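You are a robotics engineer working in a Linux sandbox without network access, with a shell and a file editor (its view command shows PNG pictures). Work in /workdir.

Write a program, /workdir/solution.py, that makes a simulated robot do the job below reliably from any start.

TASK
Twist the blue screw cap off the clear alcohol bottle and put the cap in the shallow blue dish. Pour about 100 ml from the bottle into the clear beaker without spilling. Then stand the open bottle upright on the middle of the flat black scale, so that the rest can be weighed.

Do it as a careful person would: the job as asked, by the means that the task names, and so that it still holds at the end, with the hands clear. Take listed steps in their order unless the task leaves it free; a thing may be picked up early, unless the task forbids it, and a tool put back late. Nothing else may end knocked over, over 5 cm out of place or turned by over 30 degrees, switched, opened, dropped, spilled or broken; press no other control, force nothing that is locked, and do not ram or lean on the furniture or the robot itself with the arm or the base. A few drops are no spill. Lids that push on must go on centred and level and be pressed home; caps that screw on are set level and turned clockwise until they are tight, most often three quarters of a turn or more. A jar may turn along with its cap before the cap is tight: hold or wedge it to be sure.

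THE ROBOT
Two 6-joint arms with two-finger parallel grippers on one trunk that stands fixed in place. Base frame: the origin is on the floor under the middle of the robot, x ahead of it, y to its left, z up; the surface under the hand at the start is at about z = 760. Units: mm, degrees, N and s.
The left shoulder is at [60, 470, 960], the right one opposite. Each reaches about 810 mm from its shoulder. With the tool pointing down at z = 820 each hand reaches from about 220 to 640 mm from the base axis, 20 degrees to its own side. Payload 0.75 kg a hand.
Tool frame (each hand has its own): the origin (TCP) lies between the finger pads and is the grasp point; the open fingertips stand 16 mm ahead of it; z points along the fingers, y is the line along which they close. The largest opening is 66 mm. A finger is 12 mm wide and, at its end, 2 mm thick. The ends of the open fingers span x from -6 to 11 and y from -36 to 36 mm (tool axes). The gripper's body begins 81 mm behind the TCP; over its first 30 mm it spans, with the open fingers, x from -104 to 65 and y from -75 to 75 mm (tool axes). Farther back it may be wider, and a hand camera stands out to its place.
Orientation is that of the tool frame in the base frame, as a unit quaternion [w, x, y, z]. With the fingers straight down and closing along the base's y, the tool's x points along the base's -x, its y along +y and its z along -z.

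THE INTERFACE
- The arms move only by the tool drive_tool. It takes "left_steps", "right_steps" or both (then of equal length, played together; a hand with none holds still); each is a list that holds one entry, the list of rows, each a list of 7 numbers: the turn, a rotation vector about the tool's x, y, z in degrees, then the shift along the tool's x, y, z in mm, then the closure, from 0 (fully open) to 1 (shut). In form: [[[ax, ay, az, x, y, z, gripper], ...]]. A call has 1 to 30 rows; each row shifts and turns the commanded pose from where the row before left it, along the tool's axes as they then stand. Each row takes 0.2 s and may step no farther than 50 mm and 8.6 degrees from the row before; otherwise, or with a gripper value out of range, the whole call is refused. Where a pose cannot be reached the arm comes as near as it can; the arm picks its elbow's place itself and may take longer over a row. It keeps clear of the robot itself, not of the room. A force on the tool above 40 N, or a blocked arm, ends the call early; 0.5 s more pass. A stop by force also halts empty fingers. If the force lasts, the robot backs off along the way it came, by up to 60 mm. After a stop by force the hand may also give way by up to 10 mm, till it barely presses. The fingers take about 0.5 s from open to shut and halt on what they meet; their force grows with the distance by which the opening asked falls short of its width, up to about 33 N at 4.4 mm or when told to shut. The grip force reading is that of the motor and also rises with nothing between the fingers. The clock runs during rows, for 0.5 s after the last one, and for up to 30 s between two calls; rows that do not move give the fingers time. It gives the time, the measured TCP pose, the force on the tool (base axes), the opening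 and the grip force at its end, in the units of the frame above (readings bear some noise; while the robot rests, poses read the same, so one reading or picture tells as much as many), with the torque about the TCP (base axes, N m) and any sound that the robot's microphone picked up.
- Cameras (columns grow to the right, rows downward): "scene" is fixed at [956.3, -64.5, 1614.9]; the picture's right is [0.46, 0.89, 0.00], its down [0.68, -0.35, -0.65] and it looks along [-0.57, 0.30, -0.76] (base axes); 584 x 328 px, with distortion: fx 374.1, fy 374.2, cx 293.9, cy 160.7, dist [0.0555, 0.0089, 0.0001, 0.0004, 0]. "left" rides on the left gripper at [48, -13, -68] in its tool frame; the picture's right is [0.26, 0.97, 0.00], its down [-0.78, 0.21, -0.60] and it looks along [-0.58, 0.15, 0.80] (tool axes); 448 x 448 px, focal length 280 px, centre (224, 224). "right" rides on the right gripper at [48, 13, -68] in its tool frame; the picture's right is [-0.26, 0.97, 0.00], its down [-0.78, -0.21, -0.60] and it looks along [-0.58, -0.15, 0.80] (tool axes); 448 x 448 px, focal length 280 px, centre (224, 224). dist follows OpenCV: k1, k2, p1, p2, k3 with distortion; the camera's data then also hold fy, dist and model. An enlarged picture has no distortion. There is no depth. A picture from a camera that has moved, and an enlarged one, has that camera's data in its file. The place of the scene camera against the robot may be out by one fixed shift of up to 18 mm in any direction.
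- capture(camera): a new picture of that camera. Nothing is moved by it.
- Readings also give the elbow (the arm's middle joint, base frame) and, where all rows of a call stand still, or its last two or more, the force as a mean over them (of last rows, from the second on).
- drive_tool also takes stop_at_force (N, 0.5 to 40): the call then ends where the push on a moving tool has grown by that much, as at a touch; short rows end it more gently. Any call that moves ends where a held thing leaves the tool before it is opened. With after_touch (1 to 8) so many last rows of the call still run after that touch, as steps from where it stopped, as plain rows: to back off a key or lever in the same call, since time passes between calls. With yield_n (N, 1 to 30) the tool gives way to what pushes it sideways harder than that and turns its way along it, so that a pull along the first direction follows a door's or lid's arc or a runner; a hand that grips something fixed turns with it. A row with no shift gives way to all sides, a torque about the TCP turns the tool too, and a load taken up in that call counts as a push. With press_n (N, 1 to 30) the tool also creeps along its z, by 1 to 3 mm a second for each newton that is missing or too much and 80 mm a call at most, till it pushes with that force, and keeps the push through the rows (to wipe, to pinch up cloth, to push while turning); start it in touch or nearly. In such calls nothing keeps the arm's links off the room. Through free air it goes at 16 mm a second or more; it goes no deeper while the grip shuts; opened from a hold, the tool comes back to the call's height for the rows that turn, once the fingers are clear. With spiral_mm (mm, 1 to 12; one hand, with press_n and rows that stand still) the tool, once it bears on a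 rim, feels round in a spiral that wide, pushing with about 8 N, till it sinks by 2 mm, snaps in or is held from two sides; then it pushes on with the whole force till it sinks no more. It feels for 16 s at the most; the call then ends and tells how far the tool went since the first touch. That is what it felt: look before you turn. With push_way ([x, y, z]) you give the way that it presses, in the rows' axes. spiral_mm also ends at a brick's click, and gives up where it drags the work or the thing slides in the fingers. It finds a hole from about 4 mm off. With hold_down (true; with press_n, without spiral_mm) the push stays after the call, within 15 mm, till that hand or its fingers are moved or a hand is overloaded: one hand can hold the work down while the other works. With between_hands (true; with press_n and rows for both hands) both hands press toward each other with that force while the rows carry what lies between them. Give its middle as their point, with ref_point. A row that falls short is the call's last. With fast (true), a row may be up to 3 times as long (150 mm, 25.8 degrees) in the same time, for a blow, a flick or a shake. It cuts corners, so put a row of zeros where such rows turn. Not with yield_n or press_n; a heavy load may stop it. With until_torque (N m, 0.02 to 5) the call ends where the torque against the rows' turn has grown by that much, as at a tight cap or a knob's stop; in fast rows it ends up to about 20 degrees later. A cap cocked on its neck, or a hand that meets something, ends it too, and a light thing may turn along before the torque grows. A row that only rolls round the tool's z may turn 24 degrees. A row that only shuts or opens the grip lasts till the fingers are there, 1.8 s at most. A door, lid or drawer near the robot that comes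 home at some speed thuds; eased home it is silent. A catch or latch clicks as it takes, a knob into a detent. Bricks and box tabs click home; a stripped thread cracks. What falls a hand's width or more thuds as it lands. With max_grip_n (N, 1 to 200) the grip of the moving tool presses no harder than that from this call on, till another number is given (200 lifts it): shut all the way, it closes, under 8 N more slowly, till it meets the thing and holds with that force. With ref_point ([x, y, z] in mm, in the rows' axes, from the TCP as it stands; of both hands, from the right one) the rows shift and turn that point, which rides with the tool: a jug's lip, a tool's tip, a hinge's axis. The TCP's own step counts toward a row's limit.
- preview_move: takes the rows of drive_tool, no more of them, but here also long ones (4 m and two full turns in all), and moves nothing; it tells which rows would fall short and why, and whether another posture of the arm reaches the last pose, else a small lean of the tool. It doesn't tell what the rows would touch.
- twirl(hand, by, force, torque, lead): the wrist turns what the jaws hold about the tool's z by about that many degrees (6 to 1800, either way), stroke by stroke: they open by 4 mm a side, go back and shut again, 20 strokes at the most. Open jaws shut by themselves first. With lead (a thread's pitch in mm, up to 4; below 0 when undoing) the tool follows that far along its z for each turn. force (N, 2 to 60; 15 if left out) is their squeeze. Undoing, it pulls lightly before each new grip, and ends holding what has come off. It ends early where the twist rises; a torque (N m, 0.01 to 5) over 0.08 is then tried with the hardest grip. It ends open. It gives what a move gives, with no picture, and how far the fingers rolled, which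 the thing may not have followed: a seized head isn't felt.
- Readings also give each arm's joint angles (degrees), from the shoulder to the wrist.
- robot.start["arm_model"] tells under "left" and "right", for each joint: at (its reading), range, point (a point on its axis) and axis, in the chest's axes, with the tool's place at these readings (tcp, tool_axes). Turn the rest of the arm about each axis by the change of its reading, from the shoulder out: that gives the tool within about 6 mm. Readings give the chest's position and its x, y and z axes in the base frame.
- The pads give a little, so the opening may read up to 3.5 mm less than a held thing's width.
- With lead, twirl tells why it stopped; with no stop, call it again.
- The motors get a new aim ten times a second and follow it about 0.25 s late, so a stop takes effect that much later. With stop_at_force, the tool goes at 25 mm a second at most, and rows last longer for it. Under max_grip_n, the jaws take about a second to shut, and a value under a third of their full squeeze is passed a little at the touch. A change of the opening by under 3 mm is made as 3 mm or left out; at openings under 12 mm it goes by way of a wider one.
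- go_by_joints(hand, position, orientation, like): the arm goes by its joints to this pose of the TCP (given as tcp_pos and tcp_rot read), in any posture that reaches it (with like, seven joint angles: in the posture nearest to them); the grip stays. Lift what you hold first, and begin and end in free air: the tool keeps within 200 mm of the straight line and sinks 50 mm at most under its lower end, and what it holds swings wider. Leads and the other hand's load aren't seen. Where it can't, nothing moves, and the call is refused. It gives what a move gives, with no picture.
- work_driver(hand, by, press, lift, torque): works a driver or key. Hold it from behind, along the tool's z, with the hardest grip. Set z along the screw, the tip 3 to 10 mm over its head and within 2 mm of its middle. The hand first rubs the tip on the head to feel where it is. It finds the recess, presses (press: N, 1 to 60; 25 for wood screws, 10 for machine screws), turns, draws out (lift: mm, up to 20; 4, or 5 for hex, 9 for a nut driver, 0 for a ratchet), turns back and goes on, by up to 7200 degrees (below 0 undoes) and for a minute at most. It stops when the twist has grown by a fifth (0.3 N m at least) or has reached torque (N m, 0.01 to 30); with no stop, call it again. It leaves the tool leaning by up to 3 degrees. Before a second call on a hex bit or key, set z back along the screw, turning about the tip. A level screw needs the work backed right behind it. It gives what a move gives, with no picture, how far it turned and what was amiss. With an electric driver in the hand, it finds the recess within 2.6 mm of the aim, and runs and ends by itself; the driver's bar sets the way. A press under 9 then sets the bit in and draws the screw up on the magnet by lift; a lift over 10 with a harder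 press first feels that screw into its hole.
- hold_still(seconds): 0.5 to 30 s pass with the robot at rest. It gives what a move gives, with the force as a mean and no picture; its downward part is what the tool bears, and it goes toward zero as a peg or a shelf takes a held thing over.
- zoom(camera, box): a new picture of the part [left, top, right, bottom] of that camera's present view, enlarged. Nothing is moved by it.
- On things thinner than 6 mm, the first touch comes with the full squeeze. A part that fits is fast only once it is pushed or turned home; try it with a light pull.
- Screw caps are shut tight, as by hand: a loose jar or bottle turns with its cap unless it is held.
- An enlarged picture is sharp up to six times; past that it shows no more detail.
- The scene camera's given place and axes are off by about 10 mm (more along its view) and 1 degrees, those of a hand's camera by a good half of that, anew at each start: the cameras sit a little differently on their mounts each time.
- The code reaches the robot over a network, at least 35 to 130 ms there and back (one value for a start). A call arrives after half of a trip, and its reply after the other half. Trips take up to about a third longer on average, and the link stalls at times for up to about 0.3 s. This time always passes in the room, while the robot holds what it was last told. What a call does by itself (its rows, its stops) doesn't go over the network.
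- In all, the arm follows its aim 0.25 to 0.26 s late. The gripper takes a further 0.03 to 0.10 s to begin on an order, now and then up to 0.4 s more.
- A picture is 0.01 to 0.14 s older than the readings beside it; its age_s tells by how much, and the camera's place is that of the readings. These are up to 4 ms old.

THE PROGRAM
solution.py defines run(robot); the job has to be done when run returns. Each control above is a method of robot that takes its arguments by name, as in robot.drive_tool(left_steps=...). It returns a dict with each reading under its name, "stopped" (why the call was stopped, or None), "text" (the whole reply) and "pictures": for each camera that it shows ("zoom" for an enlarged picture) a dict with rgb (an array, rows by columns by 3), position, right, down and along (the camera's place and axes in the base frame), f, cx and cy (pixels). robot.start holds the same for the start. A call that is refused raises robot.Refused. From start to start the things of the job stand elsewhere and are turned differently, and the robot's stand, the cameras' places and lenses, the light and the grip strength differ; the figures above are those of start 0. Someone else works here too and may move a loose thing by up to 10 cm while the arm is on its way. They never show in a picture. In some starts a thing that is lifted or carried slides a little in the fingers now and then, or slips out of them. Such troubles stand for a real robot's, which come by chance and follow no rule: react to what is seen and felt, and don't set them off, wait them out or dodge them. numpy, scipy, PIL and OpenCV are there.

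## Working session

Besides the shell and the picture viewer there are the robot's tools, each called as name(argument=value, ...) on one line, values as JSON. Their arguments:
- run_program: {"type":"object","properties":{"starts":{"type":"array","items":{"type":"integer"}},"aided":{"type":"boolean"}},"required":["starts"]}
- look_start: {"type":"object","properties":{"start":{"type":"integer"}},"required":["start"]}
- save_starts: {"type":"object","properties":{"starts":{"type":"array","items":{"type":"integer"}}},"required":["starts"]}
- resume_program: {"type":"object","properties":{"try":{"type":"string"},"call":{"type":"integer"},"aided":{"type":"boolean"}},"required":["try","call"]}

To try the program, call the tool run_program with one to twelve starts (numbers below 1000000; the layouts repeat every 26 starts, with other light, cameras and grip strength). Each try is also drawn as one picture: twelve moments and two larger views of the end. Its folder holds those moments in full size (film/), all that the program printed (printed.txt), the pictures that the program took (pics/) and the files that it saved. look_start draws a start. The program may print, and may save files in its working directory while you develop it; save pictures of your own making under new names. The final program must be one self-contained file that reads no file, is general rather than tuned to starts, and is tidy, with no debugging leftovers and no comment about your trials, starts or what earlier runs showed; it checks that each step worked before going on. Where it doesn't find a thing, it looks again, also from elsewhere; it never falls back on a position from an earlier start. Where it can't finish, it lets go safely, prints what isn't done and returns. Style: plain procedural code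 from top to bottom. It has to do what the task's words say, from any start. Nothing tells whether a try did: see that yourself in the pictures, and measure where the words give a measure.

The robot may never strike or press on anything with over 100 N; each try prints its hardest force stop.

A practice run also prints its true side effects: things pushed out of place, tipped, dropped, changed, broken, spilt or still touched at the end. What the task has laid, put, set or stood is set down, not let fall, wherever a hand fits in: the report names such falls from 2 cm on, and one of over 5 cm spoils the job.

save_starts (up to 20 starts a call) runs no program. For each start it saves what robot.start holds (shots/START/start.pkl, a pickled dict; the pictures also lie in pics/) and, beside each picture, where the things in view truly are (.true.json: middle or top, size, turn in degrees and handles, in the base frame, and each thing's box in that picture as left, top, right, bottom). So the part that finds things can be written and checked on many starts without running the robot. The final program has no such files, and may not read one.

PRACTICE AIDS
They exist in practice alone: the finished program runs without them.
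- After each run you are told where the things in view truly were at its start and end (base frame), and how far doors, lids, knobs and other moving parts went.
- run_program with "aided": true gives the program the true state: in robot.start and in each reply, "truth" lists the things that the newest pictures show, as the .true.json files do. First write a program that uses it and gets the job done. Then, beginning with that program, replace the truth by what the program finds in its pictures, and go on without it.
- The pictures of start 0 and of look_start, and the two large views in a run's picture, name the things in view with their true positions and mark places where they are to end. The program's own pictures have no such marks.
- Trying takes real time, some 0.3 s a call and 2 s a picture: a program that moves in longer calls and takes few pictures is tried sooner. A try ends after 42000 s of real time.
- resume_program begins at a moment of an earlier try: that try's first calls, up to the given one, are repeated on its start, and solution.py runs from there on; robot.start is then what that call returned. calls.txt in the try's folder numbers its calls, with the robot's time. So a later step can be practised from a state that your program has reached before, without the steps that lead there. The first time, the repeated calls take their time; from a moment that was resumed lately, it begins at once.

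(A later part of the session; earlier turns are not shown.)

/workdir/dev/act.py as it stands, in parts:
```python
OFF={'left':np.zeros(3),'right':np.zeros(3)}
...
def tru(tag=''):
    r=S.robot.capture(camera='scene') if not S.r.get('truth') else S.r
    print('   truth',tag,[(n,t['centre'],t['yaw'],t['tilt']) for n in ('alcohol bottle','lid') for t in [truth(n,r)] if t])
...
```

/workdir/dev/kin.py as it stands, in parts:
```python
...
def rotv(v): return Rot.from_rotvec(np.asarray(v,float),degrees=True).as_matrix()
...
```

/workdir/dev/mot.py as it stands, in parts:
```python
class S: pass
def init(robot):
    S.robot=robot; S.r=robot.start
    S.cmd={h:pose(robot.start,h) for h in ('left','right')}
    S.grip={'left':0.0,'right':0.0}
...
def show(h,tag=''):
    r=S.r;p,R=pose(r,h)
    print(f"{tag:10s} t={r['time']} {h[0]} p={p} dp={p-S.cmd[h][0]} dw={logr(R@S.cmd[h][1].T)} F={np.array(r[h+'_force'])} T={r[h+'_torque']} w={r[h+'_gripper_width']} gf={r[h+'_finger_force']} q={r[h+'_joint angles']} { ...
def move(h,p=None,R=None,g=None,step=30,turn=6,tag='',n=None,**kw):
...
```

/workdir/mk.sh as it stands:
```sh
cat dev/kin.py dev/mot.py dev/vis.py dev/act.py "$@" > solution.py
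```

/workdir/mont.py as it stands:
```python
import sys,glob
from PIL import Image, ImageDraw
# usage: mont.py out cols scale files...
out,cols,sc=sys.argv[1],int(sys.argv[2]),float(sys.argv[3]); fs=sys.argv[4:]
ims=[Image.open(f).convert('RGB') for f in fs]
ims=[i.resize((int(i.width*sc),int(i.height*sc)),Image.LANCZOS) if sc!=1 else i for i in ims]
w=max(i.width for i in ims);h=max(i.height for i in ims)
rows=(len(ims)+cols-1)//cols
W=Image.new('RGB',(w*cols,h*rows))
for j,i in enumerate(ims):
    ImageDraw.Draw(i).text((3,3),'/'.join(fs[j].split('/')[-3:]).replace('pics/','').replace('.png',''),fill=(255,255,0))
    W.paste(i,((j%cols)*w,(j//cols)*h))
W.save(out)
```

```bash
cd /workdir; cat dev/vis.py dev/act.py dev/e5.py; cat runs/013_start10/calls.txt | cut -c1-150; ls runs/013_start10 runs/013_start10/pics
```

```text
from scipy.optimize import least_squares
def project(pic,X):
    d=np.asarray(X,float)-pic['position']; z=np.maximum(d@pic['along'],1.0)
    return np.stack([pic['f']*(d@pic['right'])/z+pic['cx']-0.5,pic['f']*(d@pic['down'])/z+pic['cy']-0.5],-1)
def sample(img,uv):
    uv=np.asarray(uv,np.float32); sh=uv.shape[:-1]; uv=uv.reshape(-1,sh[-1],2)
    return cv2.remap(img,uv[...,0].copy(),uv[...,1].copy(),cv2.INTER_LINEAR,borderMode=cv2.BORDER_REPLICATE).reshape(sh+img.shape[2:])
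def channels(pic,blur=0.8):
    im=cv2.GaussianBlur(pic['rgb'].astype(np.float32),(0,0),blur)
    r,g,b=cv2.split(im)
    return {'grey':(r+g+b)/3,'blue':b-g,'cold':b-r,'red':r}
def normals(pic,X,T,N):
    uv=project(pic,X); t=project(pic,X+0.1*T)-uv; s=project(pic,X+0.1*N)-uv
    n=np.stack([-t[...,1],t[...,0]],-1); n/=np.linalg.norm(n,axis=-1,keepdims=True)+1e-9
    return uv,n*np.where((n*s).sum(-1)<0,-1,1)[...,None]
def find_edges(img,uv,n,span,floor,either=False):
    s=np.arange(-span-1,span+1.01,0.5)
    prof=sample(img,uv[:,None]+s[None,:,None]*n[:,None])
    g=(prof[:,2:]-prof[:,:-2]); s=s[1:-1]
    if either: g=np.abs(g)
    k=np.clip(np.argmax(g*(1-0.4*(s/span)**2),1),1,len(s)-2); i=np.arange(len(k))
    a,b,c=g[i,k-1],g[i,k],g[i,k+1]
    off=s[k]+0.5*np.clip((a-c)/(2*np.minimum(a-2*b+c,-1e-6)),-1,1)
    H,W=img.shape
    inside=(uv[:,0]>2)&(uv[:,0]<W-3)&(uv[:,1]>2)&(uv[:,1]<H-3)
    return off,(b>floor)&inside,inside
UP=np.array([0,0,1.0])
def frame(axis):
    axis=unit(axis); x=unit(np.cross([0,1,0] if abs(axis[1])<0.9 else [1,0,0],axis))
    return np.column_stack([x,np.cross(axis,x),axis])
def local(pic,pos,rot):
    return dict(pic,position=rot.T@(pic['position']-pos),right=rot.T@pic['right'],down=rot.T@pic['down'],along=rot.T@pic['along'])
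def arc(eye,r,h,part,side,chan,n=24):
    "part: front/back/all; side: 'in','out','up','down' is where the channel is higher"
    a0=np.arctan2(eye[1],eye[0]); half=np.arccos(min(r/max(np.hypot(eye[0],eye[1]),1e-6),1))
    lo,hi={'front':(-0.88*half,0.88*half),'back':(half+0.1,2*np.pi-half-0.1),'all':(0,2*np.pi*(1-1/n)),'near':(-1.3,1.3),'far':(np.pi-1.3,np.pi+1.3)}[part]
    if hi-lo<0.5: return []
    a=a0+np.linspace(lo,hi,n); rad=np.stack([np.cos(a),np.sin(a),0*a],1)
    N={'in':-rad,'out':rad,'up':0*rad+UP,'down':0*rad-UP}[side]
    return [(r*rad+h*UP,np.cross(UP,rad),N,chan)]
def flanks(eye,r0,h0,r1,h1,chan,n=6):
    d=np.hypot(eye[0],eye[1]); k=(r1-r0)/(h1-h0); c=(r0+k*(eye[2]-h0))/max(d,1e-6)
    if abs(c)>0.95: return []
    out=[]
    for s in (-1,1):
        a=np.arctan2(eye[1],eye[0])+s*np.arccos(c); rad=np.array([np.cos(a),np.sin(a),0]); t=np.linspace(0,1,n)[:,None]
        out.append((rad*(r0+t*(r1-r0))+UP*(h0+t*(h1-h0)),np.tile(unit(UP+k*rad),(n,1)),np.tile(-rad,(n,1)),chan))
    return out
G=dict(R=34.0,b1=115.0,b0=99.7,l0=39.1,rc=16.9,top=191.0,rt=16.45,hr=170.9,rr=16.7)
def bottle_outline(eye,g=G):
    o=arc(eye,g['R'],g['b1'],'front','down','blue')+arc(eye,g['R'],g['b0'],'front','up','blue')+flanks(eye,g['R'],g['b0']+2,g['R'],g['b1']-2,'blue')
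    o+=arc(eye,g['R'],g['l0'],'front','up','grey',12)+flanks(eye,g['R'],g['l0']+4,g['R'],g['b0']-4,'~grey',8)
    o+=flanks(eye,g['rc'],177,g['rc'],189,'blue')
    if eye[2]>g['top']: o+=arc(eye,g['rt'],g['top'],'back','in','blue')+arc(eye,g['rr'],g['hr'],'front','in','blue',16)
    else: o+=arc(eye,g['rt'],g['top'],'front','down','blue')
    return o
def measure(pic,ch,parts,span,floor=2.0):
    X=np.vstack([p[0] for p in parts]); uv,n=normals(pic,X,np.vstack([p[1] for p in parts]),np.vstack([p[2] for p in parts]))
    name=np.concatenate([[p[3]]*len(p[0]) for p in parts]); off=np.zeros(len(X)); ok=np.zeros(len(X),bool); ins=ok.copy()
    for c in set(name):
        m=name==c; off[m],ok[m],ins[m]=find_edges(ch[c.strip('~')],uv[m],n[m],span,floor,c[0]=='~')
    return X,uv+n*off[:,None],n,ok,ins
def fit(pic,outline,pos,rot,spans=(10,6,3,2),tilt=8.0,ch=None,pivot=100.0):
    ch=ch or channels(pic); rot0=rot; x=np.zeros(5); c0=pos+rot0[:,2]*pivot
    def place(x):
        R=rot0@rotv([x[3],x[4],0]); return c0+x[:3]-R[:,2]*pivot,R
    for span in spans:
        c=local(pic,*place(x)); X,e,n,ok,ins=measure(c,ch,outline(c['position']),span)
        def res(x):
            p,R=place(x); return np.r_[(((project(pic,X@R.T+p)-e)*n).sum(1))[ok],x[3:]/tilt,x[:3]/200]
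        s=least_squares(res,x,loss='cauchy',f_scale=max(span/5,0.5)); x=s.x
    good=np.zeros(len(X),bool); good[ok]=np.abs(s.fun[:-5])<1.0
    return dict(pos=place(x)[0],rot=place(x)[1],share=good.sum()/len(X),seen=ins.mean(),X=X,e=e,n=n,good=good)
def draw(pic,f,S=2):
    im=cv2.resize(pic['rgb'],None,fx=S,fy=S,interpolation=cv2.INTER_CUBIC)
    for (u,v),g in zip(project(pic,f['X']@f['rot'].T+f['pos']),f['good']): cv2.circle(im,(int((u+.5)*S),int((v+.5)*S)),1,(0,255,0) if g else (255,0,0),-1)
    return im

def gradients(pic,blur):
    out={}
    for k,c in channels(pic,blur).items():
        g=np.dstack([cv2.Sobel(c,cv2.CV_32F,1,0),cv2.Sobel(c,cv2.CV_32F,0,1)])*blur/8
        out[k]=g/np.sqrt((g**2).sum(2,keepdims=True)+1.5**2)
    return out
def score(pic,grad,outline,pos,rot,shifts):
    c=local(pic,pos,rot); total=0; count=0; H,W=pic['rgb'].shape[:2]
    for X,T,N,name in outline(c['position']):
        _,n=normals(c,X,T,N); uv=project(c,X[None]+(shifts@rot)[:,None])
        g=(sample(grad[name.strip('~')],uv)*n).sum(-1)
        inside=(uv>0).all(-1)&(uv[...,0]<W)&(uv[...,1]<H)
        total=total+((np.abs(g)-0.3 if name[0]=='~' else g)*inside).sum(1); count+=len(X)
    return total/count
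def locate(pic,outline,pos,rot,wide=40,deep=30,tilt=8.0,height=100.0,keep=4):
    mid=pos+rot[:,2]*height; view=frame(mid-pic['position']); dist=np.linalg.norm(mid-pic['position'])
    px=dist/pic['f']; step=max(3*px,wide/25); a=np.arange(-wide,wide+.1,step)
    shifts=np.stack(np.meshgrid(a,a,np.linspace(-deep,deep,5)),-1).reshape(-1,3)@view.T
    sc=score(pic,gradients(pic,0.7*step/px),outline,pos,rot,shifts); ch=channels(pic); fits=[]; k=step/px
    for _ in range(keep):
        i=np.argmax(sc); fits.append(fit(pic,outline,pos+shifts[i],rot,(4*k,2.5*k,1.5*k,3,2),tilt,ch,height))
        sc[np.linalg.norm(shifts-shifts[i],axis=1)<4*step]=-9
    return max(fits,key=lambda f:f['share'])
def finger_outline(eye,w=66.0):
    out=[]
    for s in (-1,1):
        P=lambda x,y,z:np.array([x,s*(w/2+y),z])
        for a,b,n,k in ((P(4.9,1.93,16),P(10.22,12.71,-10),[1,s*.3,0.3],20),(P(4.9,0.05,16),P(-4.9,0,16),[0,-s,0.3],8),(P(-4.9,0,16),P(-17.94,3.54,-20),[0,-s,0],20)):
            t=np.linspace(.12,.88,k)[:,None]; out.append((a+t*(b-a),np.tile(unit(b-a),(k,1)),np.tile(np.array(n,float),(k,1)),'grey'))
    return out
def tool_of(pic,h):
    s=1 if h=='right' else -1
    al=unit([-0.5769,-s*0.1531,0.8024]); ri=unit([-s*0.256,0.9667,0]); ri=unit(ri-al*(ri@al))
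    R=Rot.from_matrix(np.column_stack([pic['right'],pic['down'],pic['along']])@np.array([ri,np.cross(al,ri),al])).as_matrix()
    return pic['position']-R@[47.5,s*12.6,-68.1],R
def cap_outline(eye,g=G):
    o=flanks(eye,g['rc'],177,g['rc'],189,'blue',10)
    if eye[2]>g['top']: o+=arc(eye,g['rt'],g['top'],'back','in','blue',30)+arc(eye,g['rr'],g['hr'],'front','in','blue',24)
    else: o+=arc(eye,g['rt'],g['top'],'front','down','blue',30)+arc(eye,g['rr'],g['hr'],'back','in','blue',24)
    return o
OFF={'left':np.zeros(3),'right':np.zeros(3)}
CNT=[0]
def save(pic,f,tag):
    CNT[0]+=1; cv2.imwrite(f'fit_{CNT[0]:02d}_{tag}.png',draw(pic,f)[:,:,::-1])
def snap(h):
    r=S.robot.capture(camera=h); pic=r['pictures'][h]; S.truth=r.get('truth')
    p,R=tool_of(pic,h); pic['position']=pic['position']+R@OFF[h]; pic['tool']=(p,R); return pic
def calibrate(h):
    OFF[h]=np.zeros(3); pic=snap(h); p,R=pic['tool']
    f=locate(pic,finger_outline,p,R,15,8,0.01,0.0); OFF[h]=-R.T@(f['pos']-p)
    print('calib',h,OFF[h],f['share']); save(pic,f,'fing')
def see(h,outline,pos,rot,tag,**kw):
    pic=snap(h); f=locate(pic,outline,pos,rot,**kw); p,R=pic['tool']; save(pic,f,tag)
    print(f"  see {tag} share={f['share']:.2f}/{f['seen']:.2f} pos={f['pos']} axis={f['rot'][:2,2]*57.3} top in tool={R.T@(f['pos']+191*f['rot'][:,2]-p)}")
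    return f
def tilt_to(a,b):
    w=np.cross(a,b); return rotv(np.degrees(np.arcsin(min(np.linalg.norm(w),1)))*w/max(np.linalg.norm(w),1e-9))
def tru(tag=''):
    r=S.robot.capture(camera='scene') if not S.r.get('truth') else S.r
    print('   truth',tag,[(n,t['centre'],t['yaw'],t['tilt']) for n in ('alcohol bottle','lid') for t in [truth(n,r)] if t])
def grip_body(b,hg=108,deep=10,pitch=4):
    h='right'; az=np.degrees(np.arctan2(b[1]+470,b[0]-60)); R0=toolR(az,pitch); fw=toolR(az,0)[:,2]
    jump(h,b-fw*110+UP*240,R0,True)
    calibrate(h)
    reach(h,b-fw*110+UP*150,R0,tries=1)
    f=see(h,bottle_outline,b,np.eye(3),'b1')
    R=tilt_to(UP,f['rot'][:,2])@R0
    reach(h,f['pos']+f['rot'][:,2]*160-fw*65,R,tries=2)
    f=see(h,bottle_outline,f['pos'],f['rot'],'b2',wide=15,deep=10)
    up=f['rot'][:,2]; R=tilt_to(UP,up)@R0; fw=tilt_to(UP,up)@fw
    reach(h,f['pos']+up*162+fw*deep,R,tries=2)
    f=see(h,cap_outline,f['pos'],f['rot'],'b3',wide=12,deep=8,tilt=0.05,height=180)
    reach(h,f['pos']+up*145+fw*deep,R,tries=3,tol=1)
    f=see(h,cap_outline,f['pos'],f['rot'],'b4',wide=8,deep=6,tilt=0.05,height=180)
    reach(h,f['pos']+up*hg+fw*deep,R,tries=2,step=6); tru()
    f=see(h,bottle_outline,f['pos'],f['rot'],'b5',wide=6,deep=4,tilt=1)
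    move(h,g=1,n=1,tag='shut'); tru()
    return f
def run(robot):
    init(robot)
    b=np.array(truth('alcohol bottle')['centre']); b[2]=760
    jump('left',[420,450,1200],toolR(-5,25)); calibrate('left')
    grip_body(b)
    h='left'; az=np.degrees(np.arctan2(b[1]-470,b[0]-60)); R0=toolR(az,90); fw=toolR(az,0)[:,2]
    jump(h,b+UP*290-fw*60,R0)
    f=see(h,bottle_outline,b,np.eye(3),'c1',height=150)
    up=f['rot'][:,2]; R=tilt_to(UP,up)@R0
    reach(h,f['pos']+up*235,R,tries=2)
    f=see(h,cap_outline,f['pos'],f['rot'],'c2',wide=15,deep=10,tilt=0.05,height=180)
    reach(h,f['pos']+up*205,R,tries=2)
    f=see(h,cap_outline,f['pos'],f['rot'],'c3',wide=8,deep=6,tilt=0.05,height=180)
    reach(h,f['pos']+up*191,R,tries=3,tol=1)
    f=see(h,cap_outline,f['pos'],f['rot'],'c4',wide=8,deep=6,tilt=0.05,height=180)
    zoom_at(b+UP*180,120)
1 1.9 s go_by_joints
2 1.9 s capture
3 5.6 s go_by_joints
4 5.6 s capture
5 7.5 s drive_tool
6 7.6 s capture
7 9.0 s drive_tool
8 9.7 s drive_tool
9 9.8 s capture
10 11.7 s drive_tool
11 12.4 s drive_tool
12 12.6 s capture
13 13.7 s drive_tool
14 14.4 s drive_tool
15 15.2 s drive_tool
16 15.2 s capture
17 17.3 s drive_tool
18 18.1 s drive_tool
19 18.1 s capture
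20 19.9 s drive_tool
21 21.8 s go_by_joints
22 21.8 s capture
23 23.7 s drive_tool
24 24.5 s drive_tool
25 24.5 s capture
26 25.6 s drive_tool
27 26.4 s drive_tool
28 26.4 s capture
29 27.3 s drive_tool
30 28.2 s drive_tool
31 28.9 s drive_tool
32 29.0 s capture
33 29.1 s zoom
runs/013_start10:
calls.txt
film
film.png
fit_01_fing.png
fit_02_fing.png
fit_03_b1.png
fit_04_b2.png
fit_05_b3.png
fit_06_b4.png
fit_07_b5.png
fit_08_c1.png
fit_09_c2.png
fit_10_c3.png
fit_11_c4.png
pics
printed.txt
solution.py

runs/013_start10/pics:
000_left.json
000_left.png
000_right.json
000_right.png
000_scene.json
000_scene.png
002_left.json
002_left.png
005_right.json
005_right.png
007_right.json
007_right.png
010_right.json
010_right.png
014_right.json
014_right.png
018_right.json
018_right.png
022_right.json
022_right.png
025_left.json
025_left.png
029_left.json
029_left.png
032_left.json
032_left.png
037_left.json
037_left.png
038_zoom.json
038_zoom.png
```

```bash
cd /workdir; cat runs/013_start10/printed.txt | cut -c1-220; python3 mont.py /tmp/m.png 4 0.45 runs/013_start10/fit_0[3-9]*.png runs/013_start10/fit_1*.png | tail -1
```

```text
jump       t=1.9 l p=[ 424.4  448.8 1191. ] dp=[ 4.4 -1.2 -9. ] dw=[ 0.   1.9 -0.1] F=[11.1 -1.2  8.7] T=[-0.06, 0.45, -0.04] w=66.0 gf=0.1 q=[1.6, -32.5, 0.0, 115.5, 5.6, 34.0, -6.1] 
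calib left [-2.8 -1.   2.5] 1.0
jump       t=5.6 r p=[300.3  12.7 997.5] dp=[ 1.2  0.3 -2.5] dw=[-0.2  0.3 -0.1] F=[2.2 2.7 8.1] T=[-0.37, 0.2, 0.05] w=66.0 gf=0.1 q=[63.5, 15.3, 0.0, 122.0, -0.2, -42.9, 0.3] 
calib right [-9.   4.8 -1.5] 0.7604166666666666
go       t=7.5 r p=[297.4  13.2 910.8] miss=[-1.7  0.8  0.8] [-0.1 -0.3  0.4] F=[-5.9 -8.5  7.7] w=66.0 q=[ 64  30 123   0 -58   0] 
  see b1 share=0.75/0.81 pos=[350.2 104.5 766.8] axis=[ 2.1 -2.4] top in tool=[-53.5 -18.   97.6]
go       t=9.0 r p=[326.5  38.8 924.3] miss=[-0.6 -0.9 -2.3] [-0.4  0.2  0.2] F=[ -6.8 -10.5   4. ] w=66.0 q=[ 61  32 115  -3 -53   5] 
go       t=9.7 r p=[328.5  40.2 926.5] miss=[ 1.4  0.5 -0.1] [ 0.3 -0.1  0.1] F=[-6.  -9.3  8.1] w=66.0 q=[ 61  32 114  -3 -53   5] 
  see b2 share=0.43/0.44 pos=[348.8 108.4 768.6] axis=[ 2. -3.] top in tool=[-35.    2.4  62.7]
go       t=11.7 r p=[360.1 107.3 927.7] miss=[ 1.2 -1.6 -2.9] [-0.1  0.2 -0.4] F=[ -6.3 -14.1   4.4] w=66.0 q=[ 62  40  95  -2 -43   4] 
go       t=12.4 r p=[359.4 108.7 928.4] miss=[ 0.5 -0.2 -2.2] [-0.2  0.3 -0.2] F=[-0.8 -3.4 -7.8] w=66.0 q=[ 62  40  94  -2 -42   5] 
  see b3 share=0.86/1.00 pos=[346.1 110.4 767.6] axis=[ 2. -3.] top in tool=[-28.7   2.8 -11.7]
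go       t=13.7 r p=[356.2 112.7 912.2] miss=[ 0.6  0.9 -0.5] [-0.1 -0.1 -0. ] F=[ -5.3 -11.8   8.1] w=66.0 q=[ 63  43  94  -2 -44   4] 
go       t=14.4 r p=[355.6 112.9 912.7] miss=[-0.   1.1  0. ] [ 0.1 -0.2  0.2] F=[ 6.5 12.1 -8.1] w=66.0 q=[ 63  43  94  -2 -45   4] 
go       t=15.2 r p=[355.  112.1 911.4] miss=[-0.6  0.3 -1.3] [-0.1 -0.1  0.1] F=[ 7.7 13.9 -9.1] w=66.0 q=[ 63  43  94  -2 -45   4] 
  see b4 share=0.76/1.00 pos=[347.  109.4 767.1] axis=[ 2. -3.] top in tool=[-45.9  -2.5 -13.7]
go       t=17.3 r p=[358.3 112.  879.2] miss=[ 3.1 -0.8  4. ] [ 0.  -0.6 -0.1] F=[ -3.6 -10.4   9.9] w=66.0 q=[ 63  48  92  -1 -48   4] 
go       t=18.1 r p=[358.3 111.6 875.8] miss=[ 3.1 -1.2  0.6] [ 0.3 -0.2 -0.4] F=[-1.7 -6.7  7.9] w=66.0 q=[ 63  48  92  -1 -49   4] 
   truth  [('alcohol bottle', [348.0, 111.0, 854.0], -62.0, 0), ('lid', [348.0, 111.0, 943.0], -62.0, 0)]
  see b5 share=0.68/0.81 pos=[347.  106.  765.8] axis=[ 2.5 -2.4] top in tool=[-80.1   0.4 -16.1]
shut       t=19.9 r p=[358.7 111.5 874.7] dp=[ 2.7 -3.7 -6. ] dw=[-0.9  0.3 -0.4] F=[-4.  -9.2  8.5] T=[-0.38, 0.16, -0.04] w=60.7 gf=32.9 q=[62.6, 48.6, 0.0, 92.2, -1.1, -48.8, 3.9] 
   truth  [('alcohol bottle', [347.0, 111.0, 854.0], -62.0, 0), ('lid', [346.0, 112.0, 944.0], -62.0, 0)]
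jump       t=21.8 l p=[ 309.9  159.7 1045. ] dp=[-0.6  1.9 -5. ] dw=[ 0.2  0.5 -0.1] F=[-9.9 12.6 -8.7] T=[-0.35, -0.22, -0.05] w=66.0 gf=0.0 q=[51.1, 7.9, 0.0, 82.9, 0.2, 89.7, -0.3] 
  see c1 share=0.64/1.00 pos=[366.  110.3 761.3] axis=[-4.2 -1.6] top in tool=[-70.2  -0.1  92.5]
go       t=23.7 l p=[351.2 102.9 992.3] miss=[ 2.4 -1.  -3.3] [ 0.1 -0.   0. ] F=[-11.7  14.6  -4. ] w=66.0 q=[53 22 74 -4 84  3] 
go       t=24.5 l p=[349.6 102.8 992.2] miss=[ 0.8 -1.1 -3.4] [0.  0.1 0. ] F=[ 13.6 -16.4   3. ] w=66.0 q=[54 21 74 -4 84  3] 
  see c2 share=0.95/1.00 pos=[365.  109.8 762. ] axis=[-4.2 -1.6] top in tool=[ 1.  -0.2 40.1]
go       t=25.6 l p=[351.9 104.1 968.7] miss=[ 1.8 -0.1  2.4] [-0.4 -0.2  0.3] F=[ 2.3 -2.3  6.6] w=66.0 q=[53 22 78 -4 79  3] 
go       t=26.4 l p=[349.7 104.3 964.2] miss=[-0.4  0.1 -2.1] [-0.1 -0.2  0.3] F=[ 2.8 -3.4  6.4] w=66.0 q=[54 22 79 -5 78  3] 
  see c3 share=0.86/1.00 pos=[363.7 108.7 760.7] axis=[-4.2 -1.6] top in tool=[-0.3 -1.1 13. ]
go       t=27.3 l p=[350.6 101.6 953.3] miss=[ 0.9 -1.9  2.2] [-0.3 -0.5 -0.4] F=[ 2.2 -2.3  6.1] w=66.0 q=[54 22 80 -5 76  3] 
go       t=28.2 l p=[346.8 104.1 949.6] miss=[-2.9  0.6 -1.5] [0.1 0.5 0.2] F=[-1.4  2.4  2.2] w=66.0 q=[54 22 80 -4 76  3] 
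go       t=28.9 l p=[348.  106.  948.2] miss=[-1.7  2.5 -2.9] [0.8 0.3 0.1] F=[-8.5 11.2 -1.3] w=66.0 q=[54 23 80 -5 77  3] 
  see c4 share=0.73/1.00 pos=[363.  108.4 760.3] axis=[-4.2 -1.6] top in tool=[-2.9 -0.4 -2.5]
```

View /tmp/m.png

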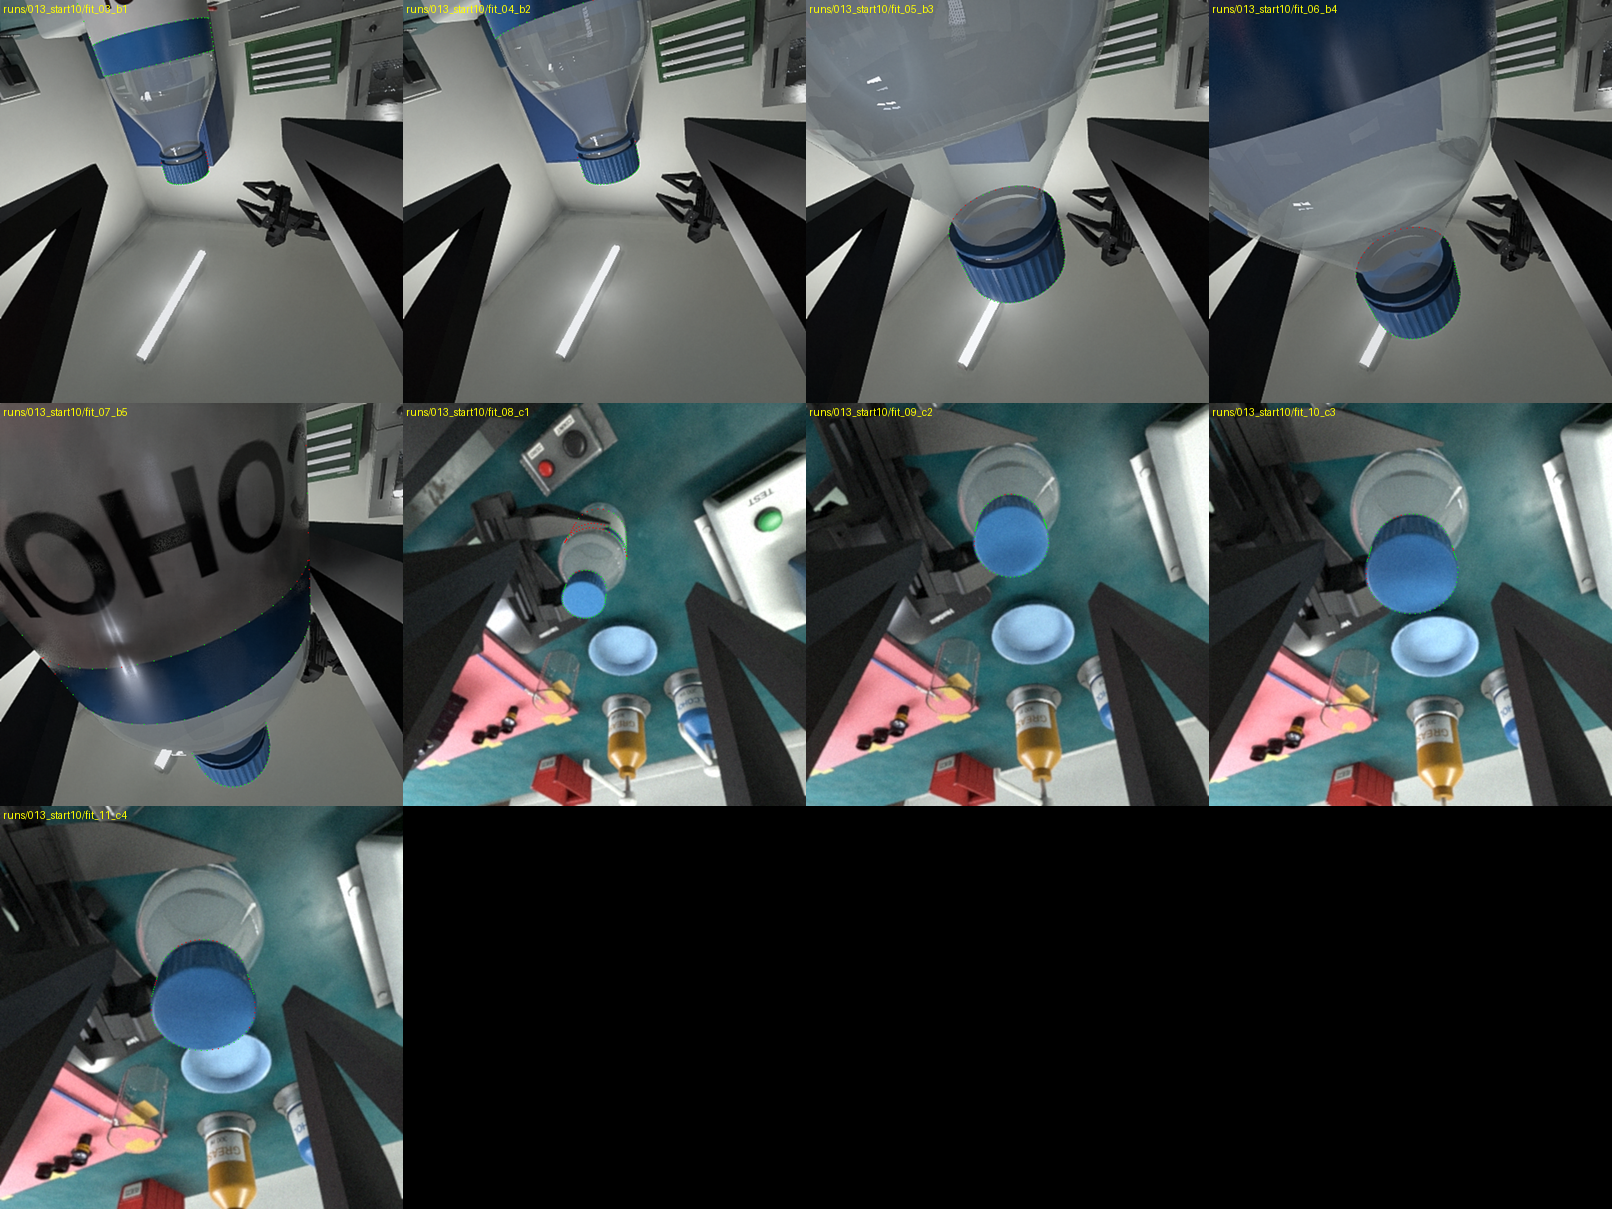

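View /workdir/runs/013_start10/film.png

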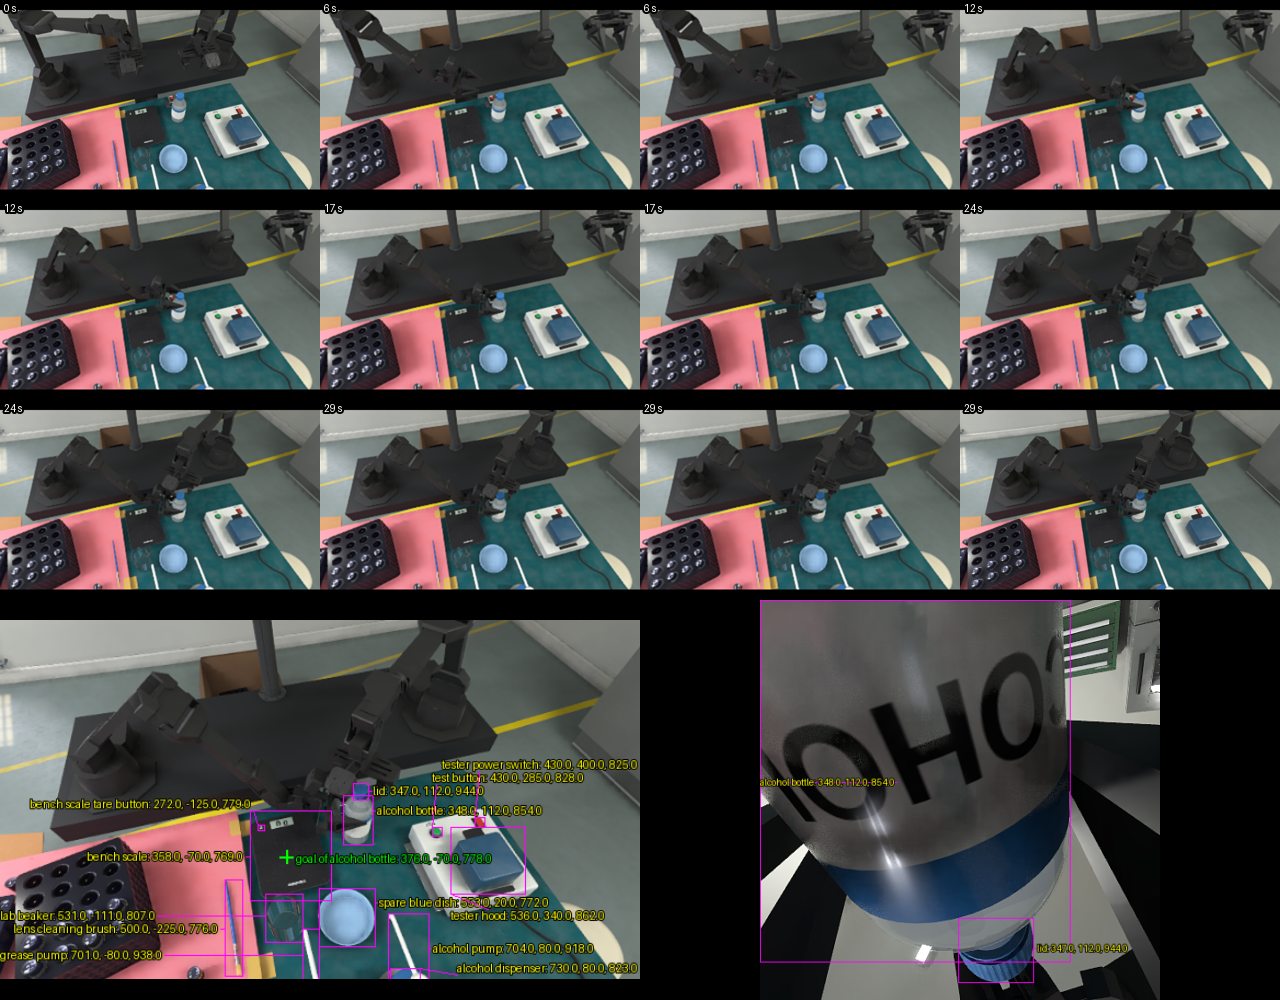

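```bash
cd /workdir; cat > dev/e6.py <<'E'
def run(robot):
    init(robot); S.grip['right']=1.0
    OFF['left']=np.array([-2.8,-1,2.5]); OFF['right']=np.array([-9,4.8,-1.5])
    r=robot.twirl(hand='left',by=-720,force=30,lead=-3); S.r=r
    print(r['text'][:1500])
    tru()
    robot.capture(camera='left'); robot.capture(camera='right')
    S.r=robot.hold_still(seconds=0.5); show('left'); show('right')
E
sh mk.sh dev/e6.py
```

```text
(no output)
```

resume_program(try="013_start10", call=31, aided=true)

```text
start 10: the program ran to its end; ended at 98 s after 4 calls; force stops 0; side effects: bottle is still touched; picture: runs/014_start10/film.png
truly, at the start (base frame, mm): alcohol bottle middle [348.0, 111.0, 854.0], turned -62.0 degrees; spare dish top [553.0, 20.0, 764.0], turned -90.0 degrees; lab beaker middle [531.0, -111.0, 807.0], turned 8.0 degrees; bench scale pan top [376.0, -70.0, 778.0], turned -90.0 degrees; lid middle [348.0, 111.0, 943.0], turned -62.0 degrees; count button middle [253.0, 148.0, 810.0], slid to -0.0 (shut 0.0, open 6.0); zero button middle [253.0, 108.0, 808.0], slid to -0.0 (shut 0.0, open 4.0); bench scale tare button middle [272.0, -125.0, 779.0], slid to -0.0 (shut 0.0, open 2.0); test button middle [430.0, 285.0, 828.0], slid to -0.0 (shut 0.0, open 4.0); bench scale middle [358.0, -70.0, 769.0], turned -90.0 degrees; tester hood middle [536.0, 340.0, 862.0], turned to -0.0 degrees (shut 0.0, open 100.0); tester power switch middle [430.0, 400.0, 825.0], turned to 0.0 degrees (shut 0.0, open 24.0); lens cleaning brush middle [500.0, -225.0, 776.0], turned 2.0 degrees; greased lens barrel middle [442.0, -420.0, 872.0], turned -136.0 degrees; spare blue dish middle [553.0, 20.0, 772.0], turned -90.0 degrees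; greased lens barrel middle [487.0, -410.0, 872.0], turned 155.0 degrees
truly, at the end (base frame, mm): alcohol bottle middle [348.0, 112.0, 854.0], turned -61.0 degrees; spare dish top [553.0, 20.0, 764.0], turned -90.0 degrees; lab beaker middle [531.0, -111.0, 807.0], turned 8.0 degrees; bench scale pan top [376.0, -70.0, 778.0], turned -90.0 degrees; lid middle [348.0, 113.0, 945.0], turned 66.0 degrees; test button middle [430.0, 285.0, 828.0], slid to -0.0 (shut 0.0, open 4.0); bench scale middle [358.0, -70.0, 769.0], turned -90.0 degrees; spare blue dish middle [553.0, 20.0, 772.0], turned -90.0 degrees; bench scale tare button middle [272.0, -125.0, 779.0], slid to -0.0 (shut 0.0, open 2.0); tester hood middle [536.0, 340.0, 862.0], turned to -0.0 degrees (shut 0.0, open 100.0); tester power switch middle [430.0, 400.0, 825.0], turned to 0.0 degrees (shut 0.0, open 24.0); alcohol pump middle [704.0, 80.0, 918.0], slid to -0.0 (shut 0.0, open 13.0); alcohol dispenser middle [730.0, 80.0, 823.0], turned -90.0 degrees; lens cleaning brush middle [500.0, -225.0, 776.0], turned 2.0 degrees; grease pump middle [701.0, -80.0, 938.0], slid to -0.0 (shut 0.0, open 13.0)
truly, parts that move: count button slides from 0 (shut) to 6 (open) mm: -0 at the start, -0 to -0 on the way, -0 at the end; zero button slides from 0 (shut) to 4 (open) mm: -0 at the start, -0 to -0 on the way, -0 at the end; bench scale tare button slides from 0 (shut) to 2 (open) mm: -0 at the start, -0 to -0 on the way, -0 at the end; test button slides from 0 (shut) to 4 (open) mm: -0 at the start, -0 to -0 on the way, -0 at the end; tester hood turns from 0 (shut) to 100 (open) degrees: -0 at the start, -0 to -0 on the way, -0 at the end; tester power switch turns from 0 (shut) to 24 (open)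 degrees: 0 at the start, 0 to 0 on the way, 0 at the end; alcohol pump slides from 0 (shut) to 13 (open) mm: -0 at the start, -0 to -0 on the way, -0 at the end; grease pump slides from 0 (shut) to 13 (open) mm: -0 at the start, -0 to -0 on the way, -0 at the end
time: 96.9
left_tcp_pos: [349.1, 105.4, 941.0]
left_tcp_rot: [-0.026, 0.872, -0.489, 0.012]
left_force: [0.3, -1.3, 0.7]
left_mean force: [0.1, -1.21, 0.67]
left_torque: [0.17, 0.04, 0.0]
left_gripper_width: 66.0
left_finger_force: 0.1
left_joint angles: [53.0, 23.3, 0.0, 80.5, -3.4, 76.0, 175.2]
left_elbow: [164.1, 332.3, 1212.2]
right_tcp_pos: [359.5, 112.4, 874.8]
right_tcp_rot: [0.582, -0.363, 0.62, 0.381]
right_force: [0.2, -0.9, 1.0]
right_mean force: [0.18, 0.02, -0.16]
right_torque: [0.08, 0.02, 0.0]
right_gripper_width: 60.5
right_finger_force: 32.0
right_joint angles: [62.5, 48.8, 0.0, 91.9, -1.4, -48.8, 3.8]
right_elbow: [182.1, -235.1, 1113.0]
chest position: [0.2, -0.0, 960.0]
chest axes: [[1.0, 0.0, 0.0], [0.0, 1.0, 0.0], [0.0, 0.0, 1.0]]
fingers rolled: -127.0
strokes: 5
   truth  [('alcohol bottle', [348.0, 112.0, 854.0], -61.0, 1), ('lid', [348.0, 113.0, 945.0], 66.0, 1)]
           t=98.0 l p=[349.2 105.4 941. ] dp=[ 1.  -0.8 -6.9] dw=[ -9.9  -6.3 172.3] F=[ 0.3 -1.6  0. ] T=[0.17, 0.02, 0.02] w=66.0 gf=0.1 q=[53.0, 23.3, 0.0, 80.5, -3.4, 76.0, 175.2] 
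           t=98.0 r p=[359.4 112.4 874.8] dp=[0.2 0.6 0.4] dw=[-0.4 -0.5  0.1] F=[ 1.2  0.8 -0.6] T=[0.12, 0.07, 0.0] w=60.5 gf=32.0 q=[62.5, 48.8, 0.0, 91.9, -1.4, -48.8, 3.8]
```

```bash
cd /workdir; cat runs/014_start10/printed.txt | head -50 | cut -c1-400; cat runs/014_start10/calls.txt | tail -6; ls runs/014_start10/pics; python3 mont.py /tmp/m.png 2 1 $(ls runs/014_start10/pics/*.png | tail -2)
```

```text
time: 96.9
left_tcp_pos: [349.1, 105.4, 941.0]
left_tcp_rot: [-0.026, 0.872, -0.489, 0.012]
left_force: [0.3, -1.3, 0.7]
left_mean force: [0.1, -1.21, 0.67]
left_torque: [0.17, 0.04, 0.0]
left_gripper_width: 66.0
left_finger_force: 0.1
left_joint angles: [53.0, 23.3, 0.0, 80.5, -3.4, 76.0, 175.2]
left_elbow: [164.1, 332.3, 1212.2]
right_tcp_pos: [359.5, 112.4, 874.8]
right_tcp_rot: [0.582, -0.363, 0.62, 0.381]
right_force: [0.2, -0.9, 1.0]
right_mean force: [0.18, 0.02, -0.16]
right_torque: [0.08, 0.02, 0.0]
right_gripper_width: 60.5
right_finger_force: 32.0
right_joint angles: [62.5, 48.8, 0.0, 91.9, -1.4, -48.8, 3.8]
right_elbow: [182.1, -235.1, 1113.0]
chest position: [0.2, -0.0, 960.0]
chest axes: [[1.0, 0.0, 0.0], [0.0, 1.0, 0.0], [0.0, 0.0, 1.0]]
fingers rolled: -127.0
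strokes: 5
   truth  [('alcohol bottle', [348.0, 112.0, 854.0], -61.0, 1), ('lid', [348.0, 113.0, 945.0], 66.0, 1)]
           t=98.0 l p=[349.2 105.4 941. ] dp=[ 1.  -0.8 -6.9] dw=[ -9.9  -6.3 172.3] F=[ 0.3 -1.6  0. ] T=[0.17, 0.02, 0.02] w=66.0 gf=0.1 q=[53.0, 23.3, 0.0, 80.5, -3.4, 76.0, 175.2] 
           t=98.0 r p=[359.4 112.4 874.8] dp=[0.2 0.6 0.4] dw=[-0.4 -0.5  0.1] F=[ 1.2  0.8 -0.6] T=[0.12, 0.07, 0.0] w=60.5 gf=32.0 q=[62.5, 48.8, 0.0, 91.9, -1.4, -48.8, 3.8] 
30 28.2 s drive_tool
31 28.9 s drive_tool
32 96.9 s twirl
33 96.9 s capture
34 97.0 s capture
35 98.0 s hold_still
040_left.json
040_left.png
041_right.json
041_right.png
```

View /tmp/m.png

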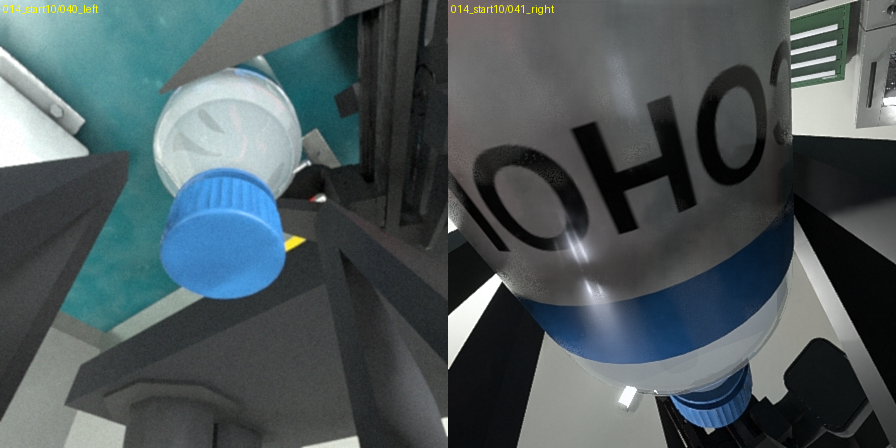

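View /workdir/runs/014_start10/film.png

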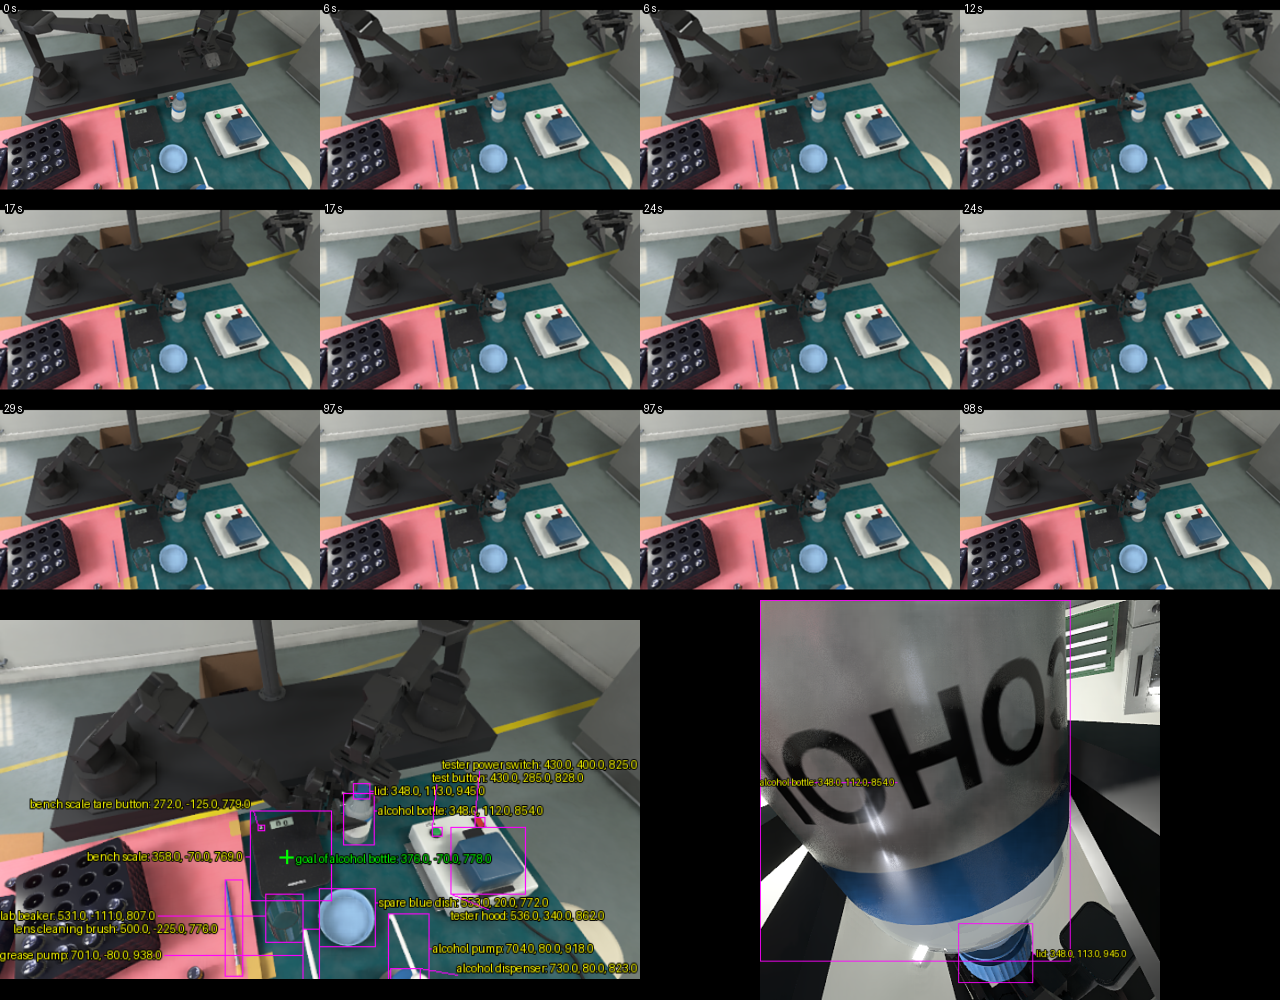

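```bash
cd /workdir; cat > dev/e6.py <<'E'
def roll(h,deg,g,lead=0,**kw):
    n=int(np.ceil(abs(deg)/(20 if lead==0 else 8)))
    S.r=S.robot.drive_tool(**{h+'_steps':[[[0,0,deg/n,0,0,lead*deg/n/360,g]]*n]},**kw)
    p,R=S.cmd[h]; S.cmd[h]=(p+R[:,2]*lead*deg/360,R@rotv([0,0,deg])); S.grip[h]=g
    r=S.r; print(f"roll {deg} t={r['time']} p={r['left_tcp_pos']} q6={r['left_joint angles'][6]} w={r['left_gripper_width']} F={r['left_force']} T={r['left_torque'][2]} rT={r['right_torque'][2]} {r['stopped']}")
def run(robot):
    init(robot); S.grip['right']=1.0
    OFF['left']=np.array([-2.8,-1,2.5]); OFF['right']=np.array([-9,4.8,-1.5])
    for k in range(3):
        roll('left',150 if k==0 else 300,0.25)
        move('left',g=1,n=1,tag='shut'); tru()
        for i in range(3):
            roll('left',-100,1); tru()
        if k<2: move('left',g=0.25,n=1,tag='open'); tru()
    robot.capture(camera='left'); robot.capture(camera='right')
E
sh mk.sh dev/e6.py
```

```text
(no output)
```

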